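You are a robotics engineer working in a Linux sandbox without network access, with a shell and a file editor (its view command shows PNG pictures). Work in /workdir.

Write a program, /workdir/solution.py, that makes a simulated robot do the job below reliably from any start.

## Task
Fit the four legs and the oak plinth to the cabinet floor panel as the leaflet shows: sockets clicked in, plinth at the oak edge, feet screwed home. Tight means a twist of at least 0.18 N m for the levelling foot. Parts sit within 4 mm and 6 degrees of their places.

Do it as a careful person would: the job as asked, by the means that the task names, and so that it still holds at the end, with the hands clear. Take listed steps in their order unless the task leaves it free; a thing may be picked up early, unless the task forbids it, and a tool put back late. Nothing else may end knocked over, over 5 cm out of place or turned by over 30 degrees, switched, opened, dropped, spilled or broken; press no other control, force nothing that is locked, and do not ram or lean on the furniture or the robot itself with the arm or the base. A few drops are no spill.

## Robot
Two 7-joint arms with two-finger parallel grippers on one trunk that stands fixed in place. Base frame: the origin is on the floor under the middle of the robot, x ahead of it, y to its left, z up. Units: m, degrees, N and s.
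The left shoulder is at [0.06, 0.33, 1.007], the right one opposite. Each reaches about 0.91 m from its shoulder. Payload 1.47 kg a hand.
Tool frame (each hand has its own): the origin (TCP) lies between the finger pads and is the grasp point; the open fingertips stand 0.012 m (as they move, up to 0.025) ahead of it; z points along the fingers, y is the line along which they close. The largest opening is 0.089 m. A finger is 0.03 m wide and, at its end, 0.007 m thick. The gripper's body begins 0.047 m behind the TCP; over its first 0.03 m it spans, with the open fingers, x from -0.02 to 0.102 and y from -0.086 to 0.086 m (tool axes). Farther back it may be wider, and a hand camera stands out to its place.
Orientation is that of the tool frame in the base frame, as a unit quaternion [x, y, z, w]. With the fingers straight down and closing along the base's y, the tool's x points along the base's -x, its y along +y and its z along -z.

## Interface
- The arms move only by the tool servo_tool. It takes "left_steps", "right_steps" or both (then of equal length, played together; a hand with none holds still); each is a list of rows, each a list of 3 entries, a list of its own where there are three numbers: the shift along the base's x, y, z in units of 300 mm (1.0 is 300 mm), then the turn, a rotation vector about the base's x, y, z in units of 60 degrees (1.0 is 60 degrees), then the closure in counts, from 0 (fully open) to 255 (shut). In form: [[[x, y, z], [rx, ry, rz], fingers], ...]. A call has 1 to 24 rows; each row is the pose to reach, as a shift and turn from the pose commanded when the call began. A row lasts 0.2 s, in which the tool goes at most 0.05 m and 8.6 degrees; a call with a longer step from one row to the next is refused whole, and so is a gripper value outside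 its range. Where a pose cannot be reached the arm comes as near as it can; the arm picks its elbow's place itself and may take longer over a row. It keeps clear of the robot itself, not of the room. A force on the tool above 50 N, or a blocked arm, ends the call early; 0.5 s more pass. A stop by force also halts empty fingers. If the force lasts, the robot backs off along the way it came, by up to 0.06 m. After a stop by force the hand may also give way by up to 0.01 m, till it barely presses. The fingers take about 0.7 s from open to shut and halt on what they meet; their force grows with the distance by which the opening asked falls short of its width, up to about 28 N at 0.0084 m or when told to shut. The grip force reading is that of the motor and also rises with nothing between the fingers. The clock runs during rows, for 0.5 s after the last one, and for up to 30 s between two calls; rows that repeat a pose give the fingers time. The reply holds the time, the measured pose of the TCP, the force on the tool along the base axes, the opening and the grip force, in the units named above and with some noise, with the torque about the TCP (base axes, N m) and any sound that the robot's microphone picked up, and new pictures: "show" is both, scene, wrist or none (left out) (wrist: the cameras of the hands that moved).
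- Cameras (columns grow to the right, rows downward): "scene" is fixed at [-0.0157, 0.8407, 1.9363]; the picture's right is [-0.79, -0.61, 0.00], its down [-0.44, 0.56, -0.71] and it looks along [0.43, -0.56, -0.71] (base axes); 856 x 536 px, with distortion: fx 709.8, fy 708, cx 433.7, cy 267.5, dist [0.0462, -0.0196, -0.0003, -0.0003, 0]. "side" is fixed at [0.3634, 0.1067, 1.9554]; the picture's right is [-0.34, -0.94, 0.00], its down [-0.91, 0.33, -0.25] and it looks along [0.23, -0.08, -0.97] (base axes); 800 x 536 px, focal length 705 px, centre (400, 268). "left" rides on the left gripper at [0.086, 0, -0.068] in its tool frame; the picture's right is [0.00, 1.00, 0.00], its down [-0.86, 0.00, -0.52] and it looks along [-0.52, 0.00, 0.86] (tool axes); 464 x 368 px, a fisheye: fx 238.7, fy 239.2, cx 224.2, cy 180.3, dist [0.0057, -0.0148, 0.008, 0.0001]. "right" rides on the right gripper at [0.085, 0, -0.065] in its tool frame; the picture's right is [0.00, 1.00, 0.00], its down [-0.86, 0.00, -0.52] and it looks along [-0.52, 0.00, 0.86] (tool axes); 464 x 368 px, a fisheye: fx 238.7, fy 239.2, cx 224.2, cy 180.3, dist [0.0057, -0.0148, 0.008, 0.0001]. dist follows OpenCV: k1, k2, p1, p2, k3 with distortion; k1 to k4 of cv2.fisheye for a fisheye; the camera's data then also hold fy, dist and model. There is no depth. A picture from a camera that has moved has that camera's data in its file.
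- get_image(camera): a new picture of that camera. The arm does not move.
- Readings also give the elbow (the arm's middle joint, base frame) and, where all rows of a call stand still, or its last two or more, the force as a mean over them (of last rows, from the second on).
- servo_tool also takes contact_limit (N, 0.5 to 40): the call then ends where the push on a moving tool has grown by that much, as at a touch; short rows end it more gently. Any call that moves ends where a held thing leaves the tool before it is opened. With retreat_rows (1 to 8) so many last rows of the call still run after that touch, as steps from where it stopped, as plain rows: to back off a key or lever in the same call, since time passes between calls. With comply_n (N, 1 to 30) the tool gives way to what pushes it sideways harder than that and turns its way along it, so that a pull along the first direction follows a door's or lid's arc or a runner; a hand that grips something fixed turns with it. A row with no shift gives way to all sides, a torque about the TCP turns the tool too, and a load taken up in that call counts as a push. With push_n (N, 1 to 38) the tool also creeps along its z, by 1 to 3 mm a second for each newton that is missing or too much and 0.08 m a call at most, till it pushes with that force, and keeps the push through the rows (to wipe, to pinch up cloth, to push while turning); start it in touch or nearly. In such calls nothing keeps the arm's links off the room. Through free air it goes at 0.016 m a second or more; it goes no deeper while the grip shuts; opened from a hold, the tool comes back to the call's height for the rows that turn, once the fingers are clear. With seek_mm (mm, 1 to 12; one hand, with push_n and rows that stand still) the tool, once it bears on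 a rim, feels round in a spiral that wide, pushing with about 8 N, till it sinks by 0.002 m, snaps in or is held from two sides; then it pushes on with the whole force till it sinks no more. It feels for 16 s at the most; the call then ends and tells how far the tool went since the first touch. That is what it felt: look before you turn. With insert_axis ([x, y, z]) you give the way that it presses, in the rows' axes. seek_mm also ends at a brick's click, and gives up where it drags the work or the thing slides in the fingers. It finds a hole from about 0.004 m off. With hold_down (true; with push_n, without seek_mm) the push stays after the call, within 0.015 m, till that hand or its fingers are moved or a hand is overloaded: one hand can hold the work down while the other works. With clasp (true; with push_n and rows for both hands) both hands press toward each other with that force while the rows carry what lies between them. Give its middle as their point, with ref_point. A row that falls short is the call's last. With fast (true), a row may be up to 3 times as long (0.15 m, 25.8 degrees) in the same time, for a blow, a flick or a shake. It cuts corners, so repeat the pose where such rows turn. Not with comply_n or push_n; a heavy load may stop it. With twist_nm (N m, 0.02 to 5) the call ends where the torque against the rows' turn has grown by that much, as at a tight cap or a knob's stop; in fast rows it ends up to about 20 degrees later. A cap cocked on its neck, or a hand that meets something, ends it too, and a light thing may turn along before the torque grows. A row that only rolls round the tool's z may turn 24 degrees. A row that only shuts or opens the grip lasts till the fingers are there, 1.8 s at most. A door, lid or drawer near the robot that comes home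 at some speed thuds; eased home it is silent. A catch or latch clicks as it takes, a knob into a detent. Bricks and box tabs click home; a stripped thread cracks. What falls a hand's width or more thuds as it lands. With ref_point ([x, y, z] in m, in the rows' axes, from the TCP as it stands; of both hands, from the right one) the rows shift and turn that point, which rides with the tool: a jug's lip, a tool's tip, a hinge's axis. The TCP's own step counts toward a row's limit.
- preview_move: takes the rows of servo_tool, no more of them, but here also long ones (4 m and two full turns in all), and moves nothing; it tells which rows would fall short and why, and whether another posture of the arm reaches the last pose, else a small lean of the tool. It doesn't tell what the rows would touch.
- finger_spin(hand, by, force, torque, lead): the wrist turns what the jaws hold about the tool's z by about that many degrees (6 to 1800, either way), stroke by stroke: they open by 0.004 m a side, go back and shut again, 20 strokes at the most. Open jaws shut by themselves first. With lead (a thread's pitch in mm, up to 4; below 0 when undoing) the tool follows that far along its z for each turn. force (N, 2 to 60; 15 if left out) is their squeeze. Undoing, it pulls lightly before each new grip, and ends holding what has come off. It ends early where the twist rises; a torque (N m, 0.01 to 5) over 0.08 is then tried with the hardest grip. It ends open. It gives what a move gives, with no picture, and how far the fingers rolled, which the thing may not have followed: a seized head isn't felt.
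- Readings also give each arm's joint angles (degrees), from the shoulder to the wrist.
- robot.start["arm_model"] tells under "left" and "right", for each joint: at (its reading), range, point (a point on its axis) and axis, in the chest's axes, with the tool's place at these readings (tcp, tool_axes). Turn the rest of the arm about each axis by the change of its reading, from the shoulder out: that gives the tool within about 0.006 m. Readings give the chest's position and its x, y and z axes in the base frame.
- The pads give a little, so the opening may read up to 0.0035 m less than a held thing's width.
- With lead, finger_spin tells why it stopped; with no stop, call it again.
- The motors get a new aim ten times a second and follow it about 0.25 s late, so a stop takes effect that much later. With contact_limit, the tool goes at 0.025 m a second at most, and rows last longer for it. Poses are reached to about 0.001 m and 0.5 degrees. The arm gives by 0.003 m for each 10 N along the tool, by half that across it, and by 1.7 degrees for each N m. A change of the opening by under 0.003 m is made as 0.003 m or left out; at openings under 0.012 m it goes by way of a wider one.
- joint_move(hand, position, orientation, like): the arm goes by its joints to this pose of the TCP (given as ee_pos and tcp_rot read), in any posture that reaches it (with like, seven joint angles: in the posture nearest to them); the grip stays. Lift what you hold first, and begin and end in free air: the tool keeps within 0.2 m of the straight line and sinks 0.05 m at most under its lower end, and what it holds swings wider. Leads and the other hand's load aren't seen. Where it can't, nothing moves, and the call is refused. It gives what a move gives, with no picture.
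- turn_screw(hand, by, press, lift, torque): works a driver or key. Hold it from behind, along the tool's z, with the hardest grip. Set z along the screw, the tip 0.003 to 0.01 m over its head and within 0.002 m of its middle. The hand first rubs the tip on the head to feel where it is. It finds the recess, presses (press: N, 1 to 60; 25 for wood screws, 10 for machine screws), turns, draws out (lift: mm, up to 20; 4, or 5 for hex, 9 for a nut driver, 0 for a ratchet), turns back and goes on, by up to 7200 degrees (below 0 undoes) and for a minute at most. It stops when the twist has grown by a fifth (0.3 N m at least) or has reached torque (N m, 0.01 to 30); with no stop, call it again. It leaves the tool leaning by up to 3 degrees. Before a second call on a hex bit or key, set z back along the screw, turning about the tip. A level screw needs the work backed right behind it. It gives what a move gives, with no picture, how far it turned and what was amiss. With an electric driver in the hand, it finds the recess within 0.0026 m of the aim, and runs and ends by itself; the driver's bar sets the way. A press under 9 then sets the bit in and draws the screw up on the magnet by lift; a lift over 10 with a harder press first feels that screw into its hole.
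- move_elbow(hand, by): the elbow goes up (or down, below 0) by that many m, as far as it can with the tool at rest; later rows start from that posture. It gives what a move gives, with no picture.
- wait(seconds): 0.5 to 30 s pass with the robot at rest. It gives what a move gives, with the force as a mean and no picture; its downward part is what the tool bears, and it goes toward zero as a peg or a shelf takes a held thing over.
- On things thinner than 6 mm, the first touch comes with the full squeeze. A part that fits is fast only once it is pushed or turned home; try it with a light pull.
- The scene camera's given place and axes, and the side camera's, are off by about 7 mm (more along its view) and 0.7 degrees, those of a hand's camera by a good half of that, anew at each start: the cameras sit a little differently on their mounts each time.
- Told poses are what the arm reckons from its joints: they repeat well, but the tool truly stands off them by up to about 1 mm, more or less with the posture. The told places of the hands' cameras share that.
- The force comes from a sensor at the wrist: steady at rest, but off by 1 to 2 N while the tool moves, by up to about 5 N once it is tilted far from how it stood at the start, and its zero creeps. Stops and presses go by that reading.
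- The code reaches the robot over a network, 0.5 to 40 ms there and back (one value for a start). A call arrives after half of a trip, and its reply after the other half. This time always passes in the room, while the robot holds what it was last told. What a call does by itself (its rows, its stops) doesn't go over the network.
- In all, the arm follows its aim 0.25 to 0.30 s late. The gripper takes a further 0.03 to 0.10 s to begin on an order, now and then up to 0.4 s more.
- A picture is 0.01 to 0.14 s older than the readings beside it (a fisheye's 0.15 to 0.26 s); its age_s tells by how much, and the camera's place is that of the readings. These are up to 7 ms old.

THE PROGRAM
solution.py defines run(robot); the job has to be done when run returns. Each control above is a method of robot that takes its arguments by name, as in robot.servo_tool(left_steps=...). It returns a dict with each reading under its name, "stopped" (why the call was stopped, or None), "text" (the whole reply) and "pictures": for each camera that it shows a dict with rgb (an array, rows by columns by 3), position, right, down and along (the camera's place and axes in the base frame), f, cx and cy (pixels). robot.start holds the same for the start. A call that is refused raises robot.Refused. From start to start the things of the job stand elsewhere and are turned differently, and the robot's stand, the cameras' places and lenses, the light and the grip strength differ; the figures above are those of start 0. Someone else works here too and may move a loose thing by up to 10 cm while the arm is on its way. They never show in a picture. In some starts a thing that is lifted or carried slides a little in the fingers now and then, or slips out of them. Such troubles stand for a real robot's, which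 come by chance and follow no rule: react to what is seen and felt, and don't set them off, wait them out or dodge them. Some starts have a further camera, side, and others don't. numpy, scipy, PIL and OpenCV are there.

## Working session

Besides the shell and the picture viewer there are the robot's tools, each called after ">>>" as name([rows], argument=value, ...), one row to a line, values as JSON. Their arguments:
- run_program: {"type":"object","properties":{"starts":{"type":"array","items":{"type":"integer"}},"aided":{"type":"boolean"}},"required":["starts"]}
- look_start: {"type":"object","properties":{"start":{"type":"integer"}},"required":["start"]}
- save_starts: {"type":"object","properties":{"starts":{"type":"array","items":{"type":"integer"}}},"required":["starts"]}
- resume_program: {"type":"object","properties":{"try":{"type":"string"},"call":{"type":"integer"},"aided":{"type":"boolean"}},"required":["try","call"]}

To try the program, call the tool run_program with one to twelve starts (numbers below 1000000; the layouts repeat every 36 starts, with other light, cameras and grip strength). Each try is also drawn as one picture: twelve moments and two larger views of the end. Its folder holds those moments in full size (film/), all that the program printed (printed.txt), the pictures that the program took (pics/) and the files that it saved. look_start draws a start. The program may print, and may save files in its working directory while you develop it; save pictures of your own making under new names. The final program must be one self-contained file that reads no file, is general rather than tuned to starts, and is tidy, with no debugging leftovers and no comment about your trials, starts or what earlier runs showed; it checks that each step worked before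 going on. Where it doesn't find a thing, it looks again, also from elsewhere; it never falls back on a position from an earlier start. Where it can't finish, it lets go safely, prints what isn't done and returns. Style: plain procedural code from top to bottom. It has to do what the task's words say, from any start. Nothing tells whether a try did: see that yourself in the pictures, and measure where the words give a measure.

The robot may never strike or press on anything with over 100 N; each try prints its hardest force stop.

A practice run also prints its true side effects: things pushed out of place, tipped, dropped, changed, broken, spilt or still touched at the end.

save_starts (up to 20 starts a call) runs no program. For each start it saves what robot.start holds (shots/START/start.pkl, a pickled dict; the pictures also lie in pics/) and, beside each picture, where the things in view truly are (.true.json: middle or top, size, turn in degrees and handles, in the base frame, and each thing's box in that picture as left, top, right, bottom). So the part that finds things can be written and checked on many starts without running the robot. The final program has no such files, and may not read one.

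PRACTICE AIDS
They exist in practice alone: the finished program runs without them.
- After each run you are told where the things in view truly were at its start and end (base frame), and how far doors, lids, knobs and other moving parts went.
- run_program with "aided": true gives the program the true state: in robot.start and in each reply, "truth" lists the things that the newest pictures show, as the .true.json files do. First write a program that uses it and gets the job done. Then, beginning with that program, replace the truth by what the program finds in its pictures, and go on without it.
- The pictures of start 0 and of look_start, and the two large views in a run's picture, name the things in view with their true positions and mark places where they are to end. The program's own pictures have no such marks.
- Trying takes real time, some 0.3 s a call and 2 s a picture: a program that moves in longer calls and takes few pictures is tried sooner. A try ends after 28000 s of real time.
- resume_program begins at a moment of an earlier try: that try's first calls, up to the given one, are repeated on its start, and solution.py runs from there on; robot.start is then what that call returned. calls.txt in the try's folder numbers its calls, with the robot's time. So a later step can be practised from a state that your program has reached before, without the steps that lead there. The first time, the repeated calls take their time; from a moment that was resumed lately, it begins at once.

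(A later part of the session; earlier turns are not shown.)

```bash
cd /workdir && for s in 54 65 5; do echo == $s; grep -nE "inserted|INHAND|TILTED|TWIST|TROUBLE|JOINT|SEEN spun" runs/017_start$s/log.txt | cut -c1-150; done
```

```text
== 54
57:INHAND socket [-0.3  0.2 -0.9] 0
63:inserted socket off [-0.0001  0.0001 -0.0018 -0.2022  0.5812] True
79:INHAND socket [ 0.6  0.2 -0.8] 0
87:inserted socket off [-0.0018  0.002  -0.0001  0.1553  2.3824] True
104:INHAND socket [ 0.4  0.1 -0.7] 1
110:inserted socket off [-0.0005  0.001  -0.0002 -0.0308  1.0243] True
144:INHAND socket [ 0.1 -0.2 -1. ] 1
150:inserted socket off [-0.0004  0.0008 -0.0001  0.1916  0.6124] True
167:INHAND tube [ 0.6 -0.  -0.8] 0
176:inserted tube off [-0.0042 -0.0013  0.002   0.1124  0.5837] False
193:INHAND tube [ 0.7  0.8 -0.1] 0
200:inserted tube off [-0.0033  0.0016 -0.0006  0.057   0.4725] False
216:INHAND tube [-0.1 -1.2 -3.7] 0
224:inserted tube off [-0.0001 -0.0005  0.0036 -0.2973  0.2371] False
240:INHAND tube [ 0.3 -1.  -0.2] 0
248:inserted tube off [-0.0002 -0.0002  0.0003 -0.0364  0.1121] False
281:INHAND plinth [-2.4 -0.5 -6.2] 1
287:inserted plinth off [-0.0003  0.0002  0.0062  0.0798  0.0007] False
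288:TROUBLE the plinth does not sit at its height
331:INHAND plinth [-2.2  0.4 -0.2] 1
338:inserted plinth off [ 0.0011 -0.0003  0.0006  0.3301  0.0812] False
356:INHAND foot [ 0.3 -0.1 -0.2] 1
362:inserted foot off [ 0.0004  0.0007 -0.0001 -0.2432  0.    ] False
378:INHAND foot [ 0.5 -0.7 -0.5] 1
386:inserted foot off [ 0.0005 -0.0005  0.0001  0.0537 -0.1554] False
402:INHAND foot [-1.3  0.1 -0.8] 0
408:inserted foot off [ 0.0001 -0.0001  0.0008  0.2537  0.0938] False
417:TROUBLE the foot is not seen where it was
449:INHAND foot [ 0.3  0.  -2.3] 1
455:inserted foot off [-0.0006 -0.0002  0.002  -0.164   0.062 ] False
473:SEEN spun foot [ 0.5697 -0.1106  0.8427] 0.0 53 0.93 err [-0.3  0.4 -0.3] 0.0
489:SEEN spun foot [ 0.6942 -0.1118  0.8421] 0.0 55 1.00 err [ 0.2  0.2 -0.9] 0.0
505:SEEN spun foot [0.6954 0.0771 0.8428] 0.0 56 1.00 err [ 0.4  0.1 -0.2] 0.0
520:SEEN spun foot [0.5713 0.0787 0.8438] 0.0 48 0.87 err [0.3 0.7 0.8] 0.0
538:TWIST 0.6
559:TWIST 0.5
584:TWIST 0.59
605:TWIST 0.62
== 65
89:INHAND socket [ 0.9 -0.3 -0.3] 0
96:inserted socket off [-0.0001 -0.     -0.005  -0.273   0.7511] True
112:INHAND socket [ 1.4  0.  -0.3] 0
119:inserted socket off [-0.0019  0.0005 -0.0006 -0.1967  0.9846] True
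137:INHAND socket [ 0.6  0.2 -0. ] 1
143:inserted socket off [-0.0005  0.0004 -0.0003  0.3857  0.7981] True
177:INHAND socket [ 0.5 -0.7  0.4] 0
183:inserted socket off [-0.0005  0.0002 -0.0001 -0.1682  0.7973] True
199:INHAND tube [ 0.6 -0.8 -0.1] 0
207:inserted tube off [ 0.     -0.      0.0003 -0.2611  0.1106] False
223:INHAND tube [ 0.2 -0.6  0.4] 0
230:inserted tube off [-0.0004 -0.     -0.     -0.079  -0.0372] False
246:INHAND tube [ 1.4 -0.8 -0.8] 0
254:inserted tube off [-0.0038  0.0017  0.0005  0.1322  0.4216] False
271:INHAND tube [ 0.5  0.3 -0.3] 1
277:inserted tube off [ 0.0003 -0.0001  0.0004  0.1084  0.4148] False
310:INHAND plinth [-1.9  1.5  0.5] 0
316:inserted plinth off [-0.0006  0.0004  0.0005 -0.0834 -0.0816] False
332:INHAND foot [-0.8  0.3  0.7] 0
340:inserted foot off [ 0.0001 -0.0002  0.0006 -0.3174  0.2489] False
356:INHAND foot [ 0.1 -0.1 -0. ] 1
364:inserted foot off [ 0.0003 -0.0005  0.0008  0.3959 -0.0417] False
380:INHAND foot [-0.6  1.2  0.6] 1
387:inserted foot off [ 0.0004 -0.0003 -0.0007 -0.2268  0.057 ] False
404:INHAND foot [0.1 1.1 0.2] 1
411:inserted foot off [ 0.0001 -0.0006  0.0006 -0.167   0.097 ] False
428:SEEN spun foot [ 0.568  -0.1116  0.8416] 0.0 51 0.91 err [-1.  -0.6 -1.4] 0.0
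443:SEEN spun foot [ 0.6924 -0.1128  0.8412] 0.0 54 0.98 err [-0.6 -0.8 -1.8] 0.0
459:SEEN spun foot [0.6953 0.0774 0.8417] 0.0 55 1.00 err [ 0.3 -0.6 -1.3] 0.0
474:SEEN spun foot [0.5711 0.0783 0.8415] 0.0 52 0.95 err [ 0.1 -0.7 -1.5] 0.0
491:TWIST 0.43
512:TWIST 0.34
536:TWIST 0.57
556:TWIST 0.33
== 5
89:INHAND socket [-1.3  1.3  0.1] 0
95:inserted socket off [-0.0002 -0.0003 -0.0055  0.32    0.4432] True
112:INHAND socket [-0.9 -0.5  0.1] 1
119:inserted socket off [-0.0002  0.0005 -0.0022  0.2331  0.8611] True
136:INHAND socket [ 0.1  0.2 -0.3] 0
142:inserted socket off [-0.0002  0.0002 -0.0023  0.5221  0.8492] True
158:INHAND socket [-0.9  0.5 -0.1] 0
164:inserted socket off [-0.0009  0.0003 -0.0009 -0.5035  2.1872] True
180:INHAND tube [-0.9  0.1 -0.1] 0
188:inserted tube off [ 0.0002  0.0001 -0.      0.1495 -0.1694] False
206:INHAND tube [-0.9  0.4  0.4] 0
213:inserted tube off [-0.0045 -0.0008  0.001   0.0052  0.231 ] False
230:INHAND tube [-0.6 -0.6 -0.1] 1
236:inserted tube off [ 0.0003 -0.0005  0.0002 -0.0028 -0.0009] False
253:INHAND tube [ 0.  -0.3 -0. ] 1
262:inserted tube off [-0.0045 -0.0016  0.0006 -0.0758  0.2838] False
297:INHAND plinth [-1.5 -0.7 -0.5] 0
303:inserted plinth off [ 0.     -0.0003  0.0001  0.0415 -0.0803] False
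320:INHAND foot [-1.  -0.6 -0.4] 0
326:inserted foot off [-0.0002  0.0003  0.0007  0.1906 -0.0697] False
342:INHAND foot [-0.3 -0.5  0.1] 0
348:inserted foot off [ 0.0005  0.0007  0.0006  0.0999 -0.1586] False
365:INHAND foot [-0.9 -1.1 -0.3] 1
373:inserted foot off [-0.0002  0.0002  0.0002  0.062   0.1883] False
390:INHAND foot [ 0.6 -0.7 -0.5] 1
396:inserted foot off [-0.0004 -0.0002  0.0009 -0.1183  0.0671] False
413:SEEN spun foot [ 0.5698 -0.1088  0.8425] 0.0 50 0.91 err [ 0.8  1.2 -0.5] 0.0
428:SEEN spun foot [ 0.6943 -0.1112  0.8414] 0.0 55 1.00 err [ 1.3  0.8 -1.6] 0.0
444:SEEN spun foot [0.6963 0.0781 0.8419] 0.0 53 0.96 err [ 0.3  0.1 -1.1] 0.0
460:SEEN spun foot [0.5726 0.0794 0.8417] 0.0 43 0.78 err [ 0.6  0.4 -1.3] 0.0
478:TWIST 0.35
500:TWIST 0.46
523:TWIST 0.61
545:TWIST 0.45999999999999996
```

```bash
cd /workdir && sed -n '167,176p;193,200p;281,288p;409,420p' runs/017_start54/log.txt | cut -c1-300; echo; sed -n '246,254p;89,96p' runs/017_start65/log.txt | cut -c1-300; echo;  sed -n '206,213p;253,262p' runs/017_start5/log.txt | cut -c1-300
```

```text
INHAND tube [ 0.6 -0.  -0.8] 0
SEEN panel panel [ 0.6304 -0.0415  0.7586] -0.4 300 1.00 err [0.4 0.5 0.6] -0.4
  #142 t=234.6 R n=4 [0.6934 -0.1360 0.8800 16.9 -0.3] F [-0.1, 0.0, -0.2] Tz 0.0 w 0.0296 g 27.6   ['stops so far: 1'] q 33 47 -26 67 20 71 -9
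  #143 t=236.4 R n=2 [0.6932 -0.1383 0.8778 16.4 -0.1] F [-0.2, 0.1, -0.1] Tz 0.0 w 0.0296 g 27.4   ['stops so far: 1'] q 33 46 -26 68 20 70 -10
  #144 t=237.3 R n=2 [0.6947 -0.1366 0.8786 16.9 0.1] F [-0.1, 0.0, -0.2] Tz 0.0 w 0.0296 g 28.3   ['stops so far: 1'] q 33 47 -26 68 20 70 -10
  #145 t=239.1 R n=5 [0.6930 -0.1371 0.8567 16.9 0.2] F [-0.6, -0.5, 0.2] Tz 0.0 w 0.0296 g 28.1 cont=4.0 STOP row 4 (right hand): touch ['stops so far: 1'] q 33 47 -26 70 20 66 -10
  #146 t=240.5 R n=4 [0.6914 -0.1375 0.8452 16.9 0.6] F [2.4, 1.0, 0.4] Tz 0.0 w 0.0296 g 28.3 push=9.0  ['stops so far: 1'] q 33 47 -25 73 20 64 -10
  #147 t=241.8 R n=4 [0.6895 -0.1383 0.8386 16.9 1.0] F [4.0, 1.0, 3.2] Tz 0.0 w 0.0296 g 28.2 push=10.0  ['stops so far: 1'] q 34 47 -25 75 20 62 -11
  #148 t=243.2 R n=4 [0.6895 -0.1383 0.8386 16.9 0.6] F [2.6, 0.3, 1.2] Tz 0.0 w 0.0296 g 28.0 push=1.0  ['stops so far: 1'] q 34 47 -25 74 20 63 -10
inserted tube off [-0.0042 -0.0013  0.002   0.1124  0.5837] False
INHAND tube [ 0.7  0.8 -0.1] 0
SEEN panel panel [ 0.6292 -0.0421  0.7586] -0.7 311 1.00 err [ 0.2 -0.1  0.6] 0.3
  #164 t=264.8 L n=4 [0.5702 0.0532 0.8783 -28.6 -0.1] F [0.0, -0.1, -0.4] Tz 0.0 w 0.03 g 28.3   ['stops so far: 1'] q 23 26 6 97 -3 57 2
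  #165 t=266.7 L n=5 [0.5701 0.0535 0.8538 -28.6 -0.1] F [-0.1, 0.0, -0.8] Tz -0.01 w 0.03 g 27.9 cont=4.0 STOP row 4 (left hand): touch ['stops so far: 1'] q 23 28 6 98 -4 54 2
  #166 t=268.1 L n=4 [0.5686 0.0548 0.8425 -28.6 0.5] F [3.5, -2.1, 0.9] Tz 0.0 w 0.03 g 27.9 push=9.0  ['stops so far: 1'] q 23 28 6 100 -4 51 2
  #167 t=269.4 L n=4 [0.5670 0.0552 0.8360 -28.5 0.7] F [3.6, -1.9, 3.4] Tz -0.01 w 0.03 g 27.7 push=10.0  ['stops so far: 1'] q 23 28 6 102 -4 50 2
  #168 t=270.8 L n=4 [0.5671 0.0552 0.8360 -28.6 0.5] F [3.4, -2.1, -0.2] Tz 0.0 w 0.03 g 27.6 push=1.0  ['stops so far: 1'] q 23 28 6 101 -4 50 2
inserted tube off [-0.0033  0.0016 -0.0006  0.057   0.4725] False
INHAND plinth [-2.4 -0.5 -6.2] 1
SEEN panel panel [ 0.6303 -0.0172  0.7586] -0.6 151 0.99 err [ 0.3 -0.2  0.6] -0.6
  #239 t=376.1 R n=4 [0.5295 -0.0167 0.8998 -90.5 0.1] F [-0.1, 0.0, -2.7] Tz 0.0 w 0.016 g 28.4   ['stops so far: 1'] q 73 29 -47 99 24 62 109
  #240 t=380.0 R n=9 [0.5292 -0.0164 0.8265 -90.4 -0.2] F [-0.3, -0.2, -2.3] Tz 0.01 w 0.016 g 27.8 cont=4.0 STOP row 9 (right hand): touch ['stops so far: 1'] q 70 35 -42 103 29 53 105
  #241 t=381.4 R n=4 [0.5294 -0.0162 0.8265 -90.4 -0.2] F [-1.0, -0.9, 8.2] Tz 0.03 w 0.016 g 28.2 push=10.0  ['stops so far: 1'] q 70 35 -42 103 29 53 105
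  #242 t=382.7 R n=4 [0.5290 -0.0160 0.8268 -90.5 0.0] F [-0.1, -0.1, -1.4] Tz -0.03 w 0.016 g 28.1 push=1.0  ['stops so far: 1'] q 70 35 -42 103 29 53 106
inserted plinth off [-0.0003  0.0002  0.0062  0.0798  0.0007] False
TROUBLE the plinth does not sit at its height
  #342 t=524.0 R n=1 [0.6930 -0.1130 0.8891 19.0 0.1] F [-0.4, 0.0, 0.2] Tz 0.0 w 0.0729 g 0.0   ['stops so far: 1'] q 31 46 -20 64 15 72 -7
  #343 t=525.2 R n=3 [0.6922 -0.1130 0.9491 19.0 0.0] F [-0.4, 0.1, 0.2] Tz 0.0 w 0.0729 g 0.0   ['stops so far: 1'] q 29 45 -19 56 14 80 -6
CHECKPOINT 12 343
PLAN foot 2 right [ 0.8982 -0.3179  0.7786  0.8335 39.    ] [ 0.6947  0.0775  0.8896 12.7078 39.    ]
  #344 t=529.2 R n=13 [0.8989 -0.3189 0.8398 1.0 38.9] F [-0.3, -0.1, 0.0] Tz 0.01 w 0.0729 g 0.0   ['stops so far: 1'] q 10 67 -18 53 29 25 -14
  #345 t=530.8 R n=1 [0.8985 -0.3171 0.8083 0.5 38.9] F [-0.2, -0.2, 0.1] Tz 0.01 w 0.0729 g 0.0   ['stops so far: 1'] q 10 70 -17 52 29 22 -14
  #347 picture 56 right part
SEEN part foot [ 0.8915 -0.3173  0.7406] 0.0 3 0.05 err [28.5 41.7  0.6] 0.0
TROUBLE the foot is not seen where it was
  #348 t=532.7 L n=1 [0.5802 0.4299 1.0072 10.6 0.2] F [0.1, 0.4, 0.0] Tz 0.0 w 0.0885 g 0.0   ['stops so far: 1'] q -9 10 -3 98 1 72 -1
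  #349 t=534.6 R n=7 [0.8984 -0.3171 0.9591 0.5 38.8] F [-0.3, -0.1, -0.5] Tz 0.0 w 0.0729 g 0.0   ['stops so far: 1'] q 11 58 -21 48 24 37 -10
  #350 t=538.0 R n=10 [0.5797 -0.4300 1.0082 -10.6 0.2] F [-0.4, 0.0, 0.1] Tz 0.0 w 0.0729 g 0.0   ['stops so far: 1'] q 21 12 -36 98 7 72 -5

INHAND socket [ 0.9 -0.3 -0.3] 0
SEEN panel panel [ 0.7334 -0.0818  0.758 ] 8.6 143 1.00 err [-0.6  0.2  0. ] -0.4
  #63 t=113.4 L n=7 [0.6602 0.0027 0.8259 -28.7 -0.0] F [0.2, -0.2, 0.8] Tz 0.0 w 0.042 g 26.8    q 40 54 -21 62 18 67 -8
  #64 t=114.3 L n=2 [0.6600 0.0030 0.8243 -28.1 -0.1] F [0.2, -0.2, 0.5] Tz 0.0 w 0.042 g 28.3    q 41 54 -21 62 19 67 -8
  #65 t=116.5 L n=4 [0.6600 0.0030 0.7938 -28.7 -0.0] F [0.5, -0.1, 1.0] Tz 0.01 w 0.042 g 27.7 cont=4.0 STOP row 4 (left hand): touch  q 40 56 -20 63 19 64 -9
  #66 t=118.5 L n=7 [0.6597 0.0033 0.7879 -28.7 1.7] F [1.0, -0.9, 25.1] Tz 0.06 w 0.042 g 28.1 push=30.0  ['heard: snap'] q 41 55 -20 67 19 59 -10
  #67 t=119.8 L n=4 [0.6598 0.0031 0.7880 -28.7 0.8] F [4.0, -1.9, 2.8] Tz 0.04 w 0.042 g 27.9 push=1.0   q 40 56 -20 65 19 61 -9
inserted socket off [-0.0001 -0.     -0.005  -0.273   0.7511] True
INHAND tube [ 1.4 -0.8 -0.8] 0
SEEN panel panel [ 0.63   -0.0594  0.758 ] -0.1 355 1.00 err [0.  0.6 0. ] -0.1
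  #195 t=317.6 L n=7 [0.6938 0.0360 0.8772 -24.7 15.1] F [0.4, -0.8, 0.3] Tz 0.02 w 0.0296 g 28.3    q 31 40 -9 81 8 45 -4
  #196 t=318.6 L n=2 [0.6942 0.0358 0.8782 -24.8 15.1] F [0.3, -0.4, 0.6] Tz 0.01 w 0.0296 g 28.1    q 31 40 -9 81 8 45 -4
  #197 t=320.4 L n=5 [0.6942 0.0353 0.8549 -24.8 15.1] F [-0.2, -0.9, 0.2] Tz 0.03 w 0.0296 g 28.4 cont=4.0 STOP row 4 (left hand): touch  q 31 41 -8 82 8 42 -4
  #198 t=321.8 L n=4 [0.6921 0.0364 0.8438 -24.7 15.7] F [3.4, -2.2, 1.6] Tz 0.02 w 0.0296 g 28.0 push=9.0   q 31 41 -8 84 8 40 -5
  #199 t=323.2 L n=4 [0.6907 0.0370 0.8365 -24.7 15.7] F [3.4, -2.1, 2.7] Tz 0.02 w 0.0296 g 28.0 push=10.0   q 31 42 -8 85 8 39 -5
  #200 t=324.6 L n=4 [0.6903 0.0373 0.8365 -24.7 15.4] F [2.7, -1.2, 0.7] Tz 0.01 w 0.0296 g 27.6 push=1.0   q 31 42 -8 84 8 39 -5
inserted tube off [-0.0038  0.0017  0.0005  0.1322  0.4216] False

INHAND tube [-0.9  0.4  0.4] 0
SEEN panel panel [ 0.6792 -0.0896  0.7583] -1.9 326 1.00 err [ 0.2 -0.6  0.3] 0.1
  #162 t=270.4 R n=7 [0.7397 -0.1863 0.8779 11.6 15.0] F [0.4, -0.6, 0.2] Tz 0.01 w 0.0295 g 28.0   ['stops so far: 1'] q 27 40 -20 82 17 46 -9
  #163 t=272.3 R n=5 [0.7396 -0.1860 0.8547 11.6 15.0] F [-0.4, 0.0, 0.4] Tz 0.0 w 0.0295 g 28.0 cont=4.0 STOP row 4 (right hand): touch ['stops so far: 1'] q 26 42 -19 83 18 43 -10
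  #164 t=273.6 R n=4 [0.7380 -0.1865 0.8459 11.8 15.2] F [2.0, 1.5, 1.6] Tz 0.01 w 0.0295 g 28.0 push=9.0  ['stops so far: 1'] q 26 42 -19 84 18 41 -10
  #165 t=275.0 R n=4 [0.7359 -0.1872 0.8373 11.8 15.2] F [2.9, 1.5, 1.1] Tz 0.01 w 0.0295 g 28.2 push=10.0  ['stops so far: 1'] q 26 42 -18 85 18 40 -10
  #166 t=276.4 R n=4 [0.7355 -0.1875 0.8373 11.8 15.2] F [2.8, 1.4, 0.4] Tz 0.01 w 0.0295 g 28.3 push=1.0  ['stops so far: 1'] q 26 42 -18 85 18 40 -10
inserted tube off [-0.0045 -0.0008  0.001   0.0052  0.231 ] False
INHAND tube [ 0.  -0.3 -0. ] 1
SEEN panel panel [ 0.6782 -0.0899  0.7583] -2.4 259 1.00 err [1.2 0.1 0.3] -0.4
  #201 t=332.9 R n=8 [0.7470 0.0024 0.8795 25.6 25.1] F [-0.1, 0.2, 0.3] Tz -0.02 w 0.0295 g 27.9   ['stops so far: 1'] q 30 48 -6 71 7 36 -3
  #202 t=334.7 R n=2 [0.7457 0.0025 0.8769 26.0 25.1] F [0.0, -0.6, 0.1] Tz 0.02 w 0.0295 g 28.2   ['stops so far: 1'] q 30 48 -6 72 7 36 -4
  #203 t=335.7 R n=2 [0.7458 0.0018 0.8788 25.5 25.1] F [-0.3, 0.0, -0.2] Tz -0.02 w 0.0295 g 27.9   ['stops so far: 1'] q 30 48 -6 72 7 36 -3
  #204 t=337.6 R n=5 [0.7452 0.0017 0.8540 25.8 24.8] F [0.0, -0.5, -0.2] Tz 0.02 w 0.0295 g 27.8 cont=4.0 STOP row 4 (right hand): touch ['stops so far: 1'] q 30 50 -6 72 7 34 -4
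  #205 t=339.0 R n=4 [0.7439 0.0013 0.8438 25.8 25.4] F [2.9, 1.8, 1.9] Tz 0.0 w 0.0295 g 27.6 push=9.0  ['stops so far: 1'] q 30 50 -6 74 7 31 -4
  #206 t=340.3 R n=4 [0.7421 0.0007 0.8368 25.9 25.6] F [4.3, 2.7, 2.3] Tz 0.01 w 0.0295 g 28.0 push=10.0  ['stops so far: 1'] q 30 50 -5 75 7 30 -4
  #207 t=341.7 R n=4 [0.7417 0.0006 0.8369 25.7 25.3] F [2.8, 2.0, -0.1] Tz -0.01 w 0.0295 g 28.2 push=1.0  ['stops so far: 1'] q 30 50 -6 75 7 30 -4
inserted tube off [-0.0045 -0.0016  0.0006 -0.0758  0.2838] False
```

```bash
cd /workdir && for s in 8 54 65 5; do echo == $s; grep -E "SEEN" runs/017_start$s/log.txt | awk '{print $2,$3}' | sort | uniq -c | tr '\n' ';'; echo; grep -E "SEEN (first|loose)" runs/017_start$s/log.txt | cut -c1-130 | head -30; done | head -120
```

```text
== 8
      1 first panel;     22 loose foot;      8 loose plinth;      8 loose socket;      8 loose tube;     26 panel panel;      8 part foot;      4 part plinth;      8 part socket;      8 part tube;      4 spun foot;
SEEN first panel [ 0.7251 -0.0962  0.7635] 4.1 659 0.99 err [ 5.1 -4.2  5.5] 0.1
SEEN loose plinth [ 0.7156 -0.4458  0.7491] 90.1 293 0.48 err [0.6 1.2 1.1] 0.1
SEEN loose plinth [ 0.5377 -0.4669  0.7491] 103.4 176 0.46 err [-177.3  -19.9    1.1] 13.4
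SEEN loose plinth [ 0.7157 -0.3642  0.7491] -89.8 260 0.38 err [ 0.7 82.8  1.1] -179.8
SEEN loose socket [0.7685 0.283  0.7471] 0.0 477 0.99 err [ 0.5 -0.   1.1] 0.0
SEEN loose socket [0.6825 0.2829 0.7471] 0.0 427 0.99 err [ 0.5 -0.1  1.1] 0.0
SEEN loose socket [0.7686 0.1976 0.7471] 0.0 524 0.99 err [0.6 0.6 1.1] 0.0
SEEN loose socket [0.6826 0.1977 0.7471] 0.0 451 0.96 err [0.6 0.7 1.1] 0.0
SEEN loose foot [ 0.8489 -0.303   0.7411] 0.0 300 1.00 err [-0.1  1.   1.1] 0.0
SEEN loose foot [ 0.7521 -0.3004  0.7411] 0.0 412 0.99 err [ 0.1 -0.4  1.1] 0.0
SEEN loose foot [ 0.6743 -0.3138  0.7411] 0.0 323 0.99 err [0.3 0.2 1.1] 0.0
SEEN loose foot [ 0.5833 -0.3051  0.7411] 0.0 311 0.97 err [ 1.3 -0.1  1.1] 0.0
SEEN loose foot [0.4965 0.6129 0.7411] 0.0 49 0.64 err [-85.5 917.9   1.1] 0.0
SEEN loose foot [ 0.8235 -0.4164  0.7411] 0.0 196 0.64 err [ -25.5 -112.4    1.1] 0.0
SEEN loose foot [ 0.613  -0.4202  0.7411] 0.0 99 0.38 err [  31.  -115.2    1.1] 0.0
SEEN loose foot [0.4491 0.3174 0.7411] 0.0 48 0.31 err [-132.9  622.4    1.1] 0.0
SEEN loose tube [0.663  0.4052 0.7411] 0.0 409 0.99 err [-0.  -0.8  0.6] 0.0
SEEN loose tube [0.5962 0.2213 0.7411] 0.0 690 0.99 err [1.2 0.3 0.6] 0.0
SEEN loose tube [0.5597 0.2755 0.7411] 0.0 401 0.98 err [0.7 0.5 0.6] 0.0
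SEEN loose tube [0.6871 0.1054 0.7411] 0.0 844 0.97 err [ 1.1 -0.6  0.6] 0.0
SEEN loose plinth [ 0.7155 -0.4459  0.7491] 89.9 578 0.57 err [0.5 1.1 1.1] -0.1
SEEN loose plinth [ 0.7157 -0.3643  0.7491] -90.0 468 0.43 err [ 0.7 82.7  1.1] -180.0
SEEN loose socket [0.6825 0.2833 0.7471] 0.0 579 0.99 err [0.5 0.3 1.1] 0.0
SEEN loose socket [0.7686 0.1976 0.7471] 0.0 732 0.98 err [0.6 0.6 1.1] 0.0
SEEN loose socket [0.7686 0.2832 0.7471] 0.0 614 0.97 err [0.6 0.2 1.1] 0.0
SEEN loose socket [0.6826 0.1975 0.7471] 0.0 600 0.96 err [0.6 0.5 1.1] 0.0
SEEN loose foot [ 0.849  -0.3033  0.7411] 0.0 403 1.00 err [0.  0.7 1.1] 0.0
SEEN loose foot [ 0.6743 -0.3139  0.7411] 0.0 456 0.99 err [0.3 0.1 1.1] 0.0
SEEN loose foot [ 0.7521 -0.3005  0.7411] 0.0 526 0.99 err [ 0.1 -0.5  1.1] 0.0
SEEN loose foot [ 0.5832 -0.3054  0.7411] 0.0 427 0.98 err [ 1.2 -0.4  1.1] 0.0
== 54
      1 first panel;     12 loose foot;      6 loose plinth;      4 loose socket;      4 loose tube;     27 panel panel;      9 part foot;      4 part plinth;      8 part socket;      8 part tube;      4 spun foot;
SEEN first panel [ 0.7442 -0.0905  0.7581] -3.3 616 1.00 err [-0.8 -0.5  0.1] -0.3
SEEN loose plinth [ 0.715  -0.4461  0.7486] 90.0 347 0.57 err [0.  0.9 0.6] -0.0
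SEEN loose plinth [ 0.7151 -0.3648  0.7486] -90.0 287 0.42 err [ 0.1 82.2  0.6] 180.0
SEEN loose plinth [ 0.9263 -0.0761  0.7486] 141.8 281 0.23 err [211.3 370.9   0.6] 51.8
SEEN loose socket [0.6821 0.1972 0.7466] 0.0 464 1.00 err [0.1 0.2 0.6] 0.0
SEEN loose socket [0.682  0.2828 0.7466] 0.0 439 1.00 err [ 0.  -0.2  0.6] 0.0
SEEN loose socket [0.768  0.2829 0.7466] 0.0 480 0.99 err [ 0.  -0.1  0.6] 0.0
SEEN loose socket [0.7681 0.1972 0.7466] 0.0 511 0.98 err [0.1 0.2 0.6] 0.0
SEEN loose foot [ 0.7536 -0.3279  0.7406] 0.0 379 1.00 err [-0.4 -0.9  0.6] 0.0
SEEN loose foot [ 0.8987 -0.3176  0.7406] 0.0 300 1.00 err [-0.3 -0.6  0.6] 0.0
SEEN loose foot [ 0.5875 -0.3266  0.7406] 0.0 314 0.99 err [ 0.5 -0.6  0.6] 0.0
SEEN loose foot [ 0.6684 -0.3059  0.7406] 0.0 307 0.96 err [-0.6 -0.9  0.6] 0.0
SEEN loose tube [0.6126 0.1726 0.7406] 0.0 731 1.00 err [-0.4 -1.4  0.1] 0.0
SEEN loose tube [0.5635 0.1384 0.7406] 0.0 953 0.99 err [-0.5 -0.6  0.1] 0.0
SEEN loose tube [0.6036 0.2408 0.7406] 0.0 555 0.99 err [-0.4 -1.2  0.1] 0.0
SEEN loose tube [0.6411 0.3844 0.7406] 0.0 443 0.97 err [ 0.1 -1.6  0.1] 0.0
SEEN loose plinth [ 0.712  -0.4477  0.7486] 90.1 246 0.66 err [-0.   0.3  0.6] 0.1
SEEN loose plinth [0.5441 0.0091 0.7486] 161.3 70 0.16 err [  17.1   25.1 -143.4] 161.3
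SEEN loose plinth [0.4638 0.0397 0.7486] -21.0 55 0.15 err [ -63.2   55.7 -143.4] -21.0
SEEN loose foot [ 0.8982 -0.3179  0.7406] 0.0 100 1.00 err [-0.8 -0.9  0.6] 0.0
SEEN loose foot [ 0.7533 -0.328   0.7406] 0.0 130 1.00 err [-0.7 -1.   0.6] 0.0
SEEN loose foot [ 0.5872 -0.3269  0.7406] 0.0 150 0.97 err [ 0.2 -0.9  0.6] 0.0
SEEN loose foot [ 0.6682 -0.3062  0.7406] 0.0 153 0.92 err [-0.8 -1.2  0.6] 0.0
SEEN loose foot [0.4428 0.313  0.7406] 0.0 17 0.19 err [-144.2  639.     0.6] 0.0
SEEN loose foot [ 0.8623 -0.3591  0.7406] 0.0 100 1.00 err [-0.7 -0.1  0.6] 0.0
SEEN loose foot [0.4455 0.3142 0.7406] 0.0 21 0.24 err [-125.5  235.2 -111.4] 0.0
SEEN loose foot [ 0.4492 -0.311   0.7406] 0.0 19 0.17 err [-119.8 -200.  -111.4] 0.0
== 65
      1 first panel;     14 loose foot;      5 loose plinth;      8 loose socket;      9 loose tube;     25 panel panel;      8 part foot;      2 part plinth;      8 part socket;      8 part tube;      4 spun foot;
SEEN first panel [ 0.7397 -0.0822  0.7631] 8.4 465 0.74 err [ 5.7 -0.2  5.1] -0.6
SEEN loose plinth [ 0.7139 -0.4455  0.748 ] 89.9 282 0.48 err [-1.1  1.5  0. ] -0.1
SEEN loose plinth [ 0.7143 -0.3641  0.748 ] -90.2 268 0.39 err [-0.7 82.9  0. ] 179.8
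SEEN loose plinth [0.8851 0.0452 0.748 ] -117.0 208 0.18 err [170.1 492.2   0. ] 153.0
SEEN loose socket [0.7681 0.1975 0.746 ] 0.0 523 0.99 err [0.1 0.5 0. ] 0.0
SEEN loose socket [0.6821 0.1979 0.746 ] 0.0 463 0.99 err [0.1 0.9 0. ] 0.0
SEEN loose socket [0.7681 0.2829 0.746 ] 0.0 484 0.99 err [ 0.1 -0.1  0. ] 0.0
SEEN loose socket [0.6823 0.2829 0.746 ] 0.0 437 0.99 err [ 0.3 -0.1  0. ] 0.0
SEEN loose foot [ 0.8792 -0.3285  0.74  ] 0.0 299 1.00 err [-0.8  0.5  0. ] 0.0
SEEN loose foot [ 0.7291 -0.3087  0.74  ] 0.0 349 0.97 err [-0.9 -0.7  0. ] 0.0
SEEN loose foot [ 0.5654 -0.3392  0.74  ] 0.0 290 0.95 err [0.4 0.8 0. ] 0.0
SEEN loose foot [ 0.643  -0.3329  0.74  ] 0.0 291 0.93 err [-1.   0.1  0. ] 0.0
SEEN loose foot [0.4953 0.6185 0.74  ] 0.0 51 0.65 err [-234.7  926.5    0. ] 0.0
SEEN loose foot [ 0.8235 -0.4175  0.74  ] 0.0 194 0.64 err [-56.5 -88.5   0. ] 0.0
SEEN loose foot [ 0.6057 -0.4173  0.74  ] 0.0 147 0.54 err [ 40.7 -77.3   0. ] 0.0
SEEN loose foot [0.4441 0.3118 0.74  ] 0.0 42 0.26 err [-120.9  651.8    0. ] 0.0
SEEN loose tube [0.6163 0.2184 0.74  ] 0.0 714 1.00 err [ 0.3 -0.6 -0.5] 0.0
SEEN loose tube [0.553 0.268 0.74 ] 0.0 540 0.99 err [-0.   0.  -0.5] 0.0
SEEN loose tube [0.704  0.3753 0.74  ] 0.0 568 0.99 err [-0.  -0.7 -0.5] 0.0
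SEEN loose tube [0.6263 0.1194 0.74  ] 0.0 851 0.96 err [ 0.3 -0.6 -0.5] 0.0
SEEN loose tube [0.5665 0.2253 0.74  ] 0.0 137 0.25 err [ 13.5 -42.7  -0.5] 0.0
SEEN loose plinth [ 0.714  -0.4454  0.748 ] 89.8 571 0.57 err [-1.   1.6  0. ] -0.2
SEEN loose plinth [ 0.7144 -0.364   0.748 ] -90.2 475 0.44 err [-0.6 83.   0. ] 179.8
SEEN loose socket [0.7681 0.1975 0.746 ] 0.0 734 0.99 err [0.1 0.5 0. ] 0.0
SEEN loose socket [0.6821 0.1978 0.746 ] 0.0 629 0.99 err [0.1 0.8 0. ] 0.0
SEEN loose socket [0.7682 0.2831 0.746 ] 0.0 629 0.98 err [0.2 0.1 0. ] 0.0
SEEN loose socket [0.6823 0.2832 0.746 ] 0.0 582 0.98 err [0.3 0.2 0. ] 0.0
SEEN loose foot [ 0.8792 -0.3286  0.74  ] 0.0 385 1.00 err [-0.8  0.4  0. ] 0.0
SEEN loose foot [ 0.7292 -0.3084  0.74  ] 0.0 469 0.98 err [-0.8 -0.4  0. ] 0.0
SEEN loose foot [ 0.5653 -0.3393  0.74  ] 0.0 399 0.96 err [0.3 0.7 0. ] 0.0
== 5
      1 first panel;     12 loose foot;      5 loose plinth;      8 loose socket;      9 loose tube;     24 panel panel;      8 part foot;      2 part plinth;      8 part socket;      8 part tube;      4 spun foot;
SEEN first panel [ 0.6829 -0.0886  0.7613] -2.1 525 0.78 err [3.9 0.4 3.3] -0.1
SEEN loose plinth [ 0.7161 -0.4458  0.7483] 90.2 342 0.54 err [1.1 1.2 0.3] 0.2
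SEEN loose plinth [ 0.7158 -0.3646  0.7483] -89.8 310 0.41 err [ 0.8 82.4  0.3] -179.8
SEEN loose plinth [0.5859 0.2467 0.7483] 93.7 105 0.27 err [-129.1  693.7    0.3] 3.7
SEEN loose socket [0.6826 0.1974 0.7463] 0.0 500 1.00 err [0.6 0.4 0.3] 0.0
SEEN loose socket [0.7684 0.2831 0.7463] 0.0 489 0.99 err [0.4 0.1 0.3] 0.0
SEEN loose socket [0.6823 0.2828 0.7463] 0.0 475 0.99 err [ 0.3 -0.2  0.3] 0.0
SEEN loose socket [0.7684 0.1974 0.7463] 0.0 554 0.99 err [0.4 0.4 0.3] 0.0
SEEN loose foot [ 0.8877 -0.3095  0.7403] 0.0 324 1.00 err [0.7 0.5 0.3] 0.0
SEEN loose foot [ 0.6777 -0.3194  0.7403] 0.0 370 0.99 err [0.7 0.6 0.3] 0.0
SEEN loose foot [ 0.7515 -0.3308  0.7403] 0.0 362 0.99 err [0.5 0.2 0.3] 0.0
SEEN loose foot [ 0.5828 -0.2941  0.7403] 0.0 317 0.99 err [ 0.8 -0.1  0.3] 0.0
SEEN loose foot [ 0.8267 -0.4189  0.7403] 0.0 183 0.60 err [ 75.7 -87.9   0.3] 0.0
SEEN loose foot [0.495  0.5972 0.7403] 0.0 42 0.58 err [-87.  891.2   0.3] 0.0
SEEN loose foot [ 0.621  -0.4232  0.7403] 0.0 125 0.40 err [ -56.  -103.2    0.3] 0.0
SEEN loose tube [0.5923 0.3714 0.7403] 0.0 457 0.98 err [ 0.3 -1.6 -0.2] 0.0
SEEN loose tube [0.5809 0.2246 0.7403] 0.0 484 0.97 err [-0.1 -0.4 -0.2] 0.0
SEEN loose tube [0.6071 0.1424 0.7403] 0.0 716 0.97 err [ 0.1 -0.6 -0.2] 0.0
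SEEN loose tube [0.5508 0.292  0.7403] 0.0 367 0.95 err [-0.2 -1.  -0.2] 0.0
SEEN loose tube [ 0.9994 -0.295   0.7403] 0.0 348 0.50 err [ 392.4 -438.    -0.2] 0.0
SEEN loose plinth [ 0.7158 -0.4461  0.7483] 90.0 636 0.61 err [0.8 0.9 0.3] 0.0
SEEN loose plinth [ 0.7158 -0.3647  0.7483] -90.0 524 0.45 err [ 0.8 82.3  0.3] -180.0
SEEN loose socket [0.6825 0.1972 0.7463] 0.0 671 1.00 err [0.5 0.2 0.3] 0.0
SEEN loose socket [0.7685 0.2833 0.7463] 0.0 638 0.98 err [0.5 0.3 0.3] 0.0
SEEN loose socket [0.6823 0.283  0.7463] 0.0 617 0.98 err [0.3 0.  0.3] 0.0
```

```bash
cd /workdir && grep -E "PLAN foot|SEEN part foot" runs/017_start5/log.txt | cut -c1-140; cat runs/017_start5/printed.txt | head; ls runs/017_start5 | head -20; cat dev/patch.py; grep -h "stops so far" -m1 runs/017_start*/log.txt | cut -c1-250; grep -n -B1 -m1 "stops so far" runs/017_start54/log.txt | cut -c1-300;  grep -n -B1 -m1 "stops so far" runs/017_start5/log.txt | cut -c1-300
```

```text
PLAN foot 0 right [ 0.6777 -0.3195  0.7783  0.9618  0.    ] [ 0.5717  0.0803  0.8893 38.7235  0.    ]
SEEN part foot [ 0.6776 -0.3201  0.7403] 0.0 46 0.92 err [ 0.6 -0.1  0.3] 0.0
SEEN part foot [ 0.6778 -0.3205  0.7403] 0.0 41 0.93 err [ 0.8 -0.5  0.3] 0.0
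PLAN foot 1 right [ 0.5828 -0.2941  0.7783  3.9219  0.    ] [ 0.5694 -0.111   0.8893 23.2621  0.    ]
SEEN part foot [ 0.5827 -0.2947  0.7403] 0.0 47 0.94 err [ 0.7 -0.7  0.3] 0.0
SEEN part foot [ 0.5829 -0.2947  0.7403] 0.0 46 1.00 err [ 0.9 -0.7  0.3] 0.0
PLAN foot 3 right [ 0.7516 -0.331   0.7783 -0.0911  0.    ] [ 0.6931 -0.1129  0.8893 18.9242  0.    ]
SEEN part foot [ 0.7522 -0.332   0.7403] 0.0 48 0.96 err [ 1.2 -1.   0.3] 0.0
SEEN part foot [ 0.7521 -0.3319  0.7403] 0.0 44 1.00 err [ 1.1 -0.9  0.3] 0.0
PLAN foot 2 right [ 0.8878 -0.3096  0.7783  1.4041 39.    ] [ 0.696   0.0774  0.8893 12.6372 39.    ]
SEEN part foot [ 0.8878 -0.3102  0.7403] 0.0 51 1.00 err [ 0.8 -0.2  0.3] 0.0
SEEN part foot [ 0.8878 -0.3104  0.7403] 0.0 42 1.00 err [ 0.8 -0.4  0.3] 0.0
All four legs and the plinth are fitted.
calls.txt
film
film.png
log.txt
pics
printed.txt
solution.py
state_0_51.pkl
state_10_264.pkl
state_11_282.pkl
state_12_303.pkl
state_13_322.pkl
state_14_335.pkl
state_15_348.pkl
state_16_362.pkl
state_17_376.pkl
state_18_397.pkl
state_19_418.pkl
state_1_70.pkl
state_20_438.pkl
import re
s=open('dev/base0.py').read()
s=s[:s.index('def truth(')]
s+='''
def truth(names=('tube','foot','socket','panel'),cam='side',near=None):
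    r=S['robot'].get_image(camera=cam); o=[]
    for t in r['truth']:
        if any(n in t['name'] for n in names) and (near is None or np.hypot(t['centre'][0]-near[0],t['centre'][1]-near[1])<0.03 or 'panel' in t['name']):
            o.append('%s %s y%d t%d'%(t['name'].split()[-1],t['centre'],t['yaw'],t['tilt']))
    print('   TRUE',' | '.join(o))
'''
open('dev/base0.py','w').write(s)
  #124 t=212.2 L n=7 [0.7392 -0.1859 0.7924 -37.8 48.2] F [0.5, 0.2, 0.8] Tz -0.09 w 0.0412 g 28.2 push=30.0 STOP row 7 (left hand): the arm was blocked ['heard: snap', 'stops so far: 1'] q 44 75 -11 50 32 8 -22
  #71 t=118.2 L n=7 [0.6774 -0.1804 0.7934 -39.5 34.4] F [0.2, -0.1, 0.4] Tz -0.02 w 0.041 g 28.3 push=30.0 STOP row 7 (left hand): the arm was blocked ['heard: snap', 'stops so far: 1'] q 39 61 1 67 -2 18 2
84-  #70 t=115.8 L n=4 [0.6777 -0.1808 0.7948 -39.6 32.3] F [3.0, -1.4, 3.4] Tz -0.03 w 0.041 g 28.2 push=9.0   q 39 62 1 64 -2 22 1
85:  #71 t=118.2 L n=7 [0.6774 -0.1804 0.7934 -39.5 34.4] F [0.2, -0.1, 0.4] Tz -0.02 w 0.041 g 28.3 push=30.0 STOP row 7 (left hand): the arm was blocked ['heard: snap', 'stops so far: 1'] q 39 61 1 67 -2 18 2
161-  #123 t=209.7 L n=4 [0.7401 -0.1864 0.7938 -37.4 46.1] F [0.3, 0.7, 0.7] Tz -0.13 w 0.0412 g 28.1 cont=4.0 STOP row 4 (left hand): touch  q 45 76 -14 48 32 13 -19
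162:  #124 t=212.2 L n=7 [0.7392 -0.1859 0.7924 -37.8 48.2] F [0.5, 0.2, 0.8] Tz -0.09 w 0.0412 g 28.2 push=30.0 STOP row 7 (left hand): the arm was blocked ['heard: snap', 'stops so far: 1'] q 44 75 -11 50 32 8 -22
```

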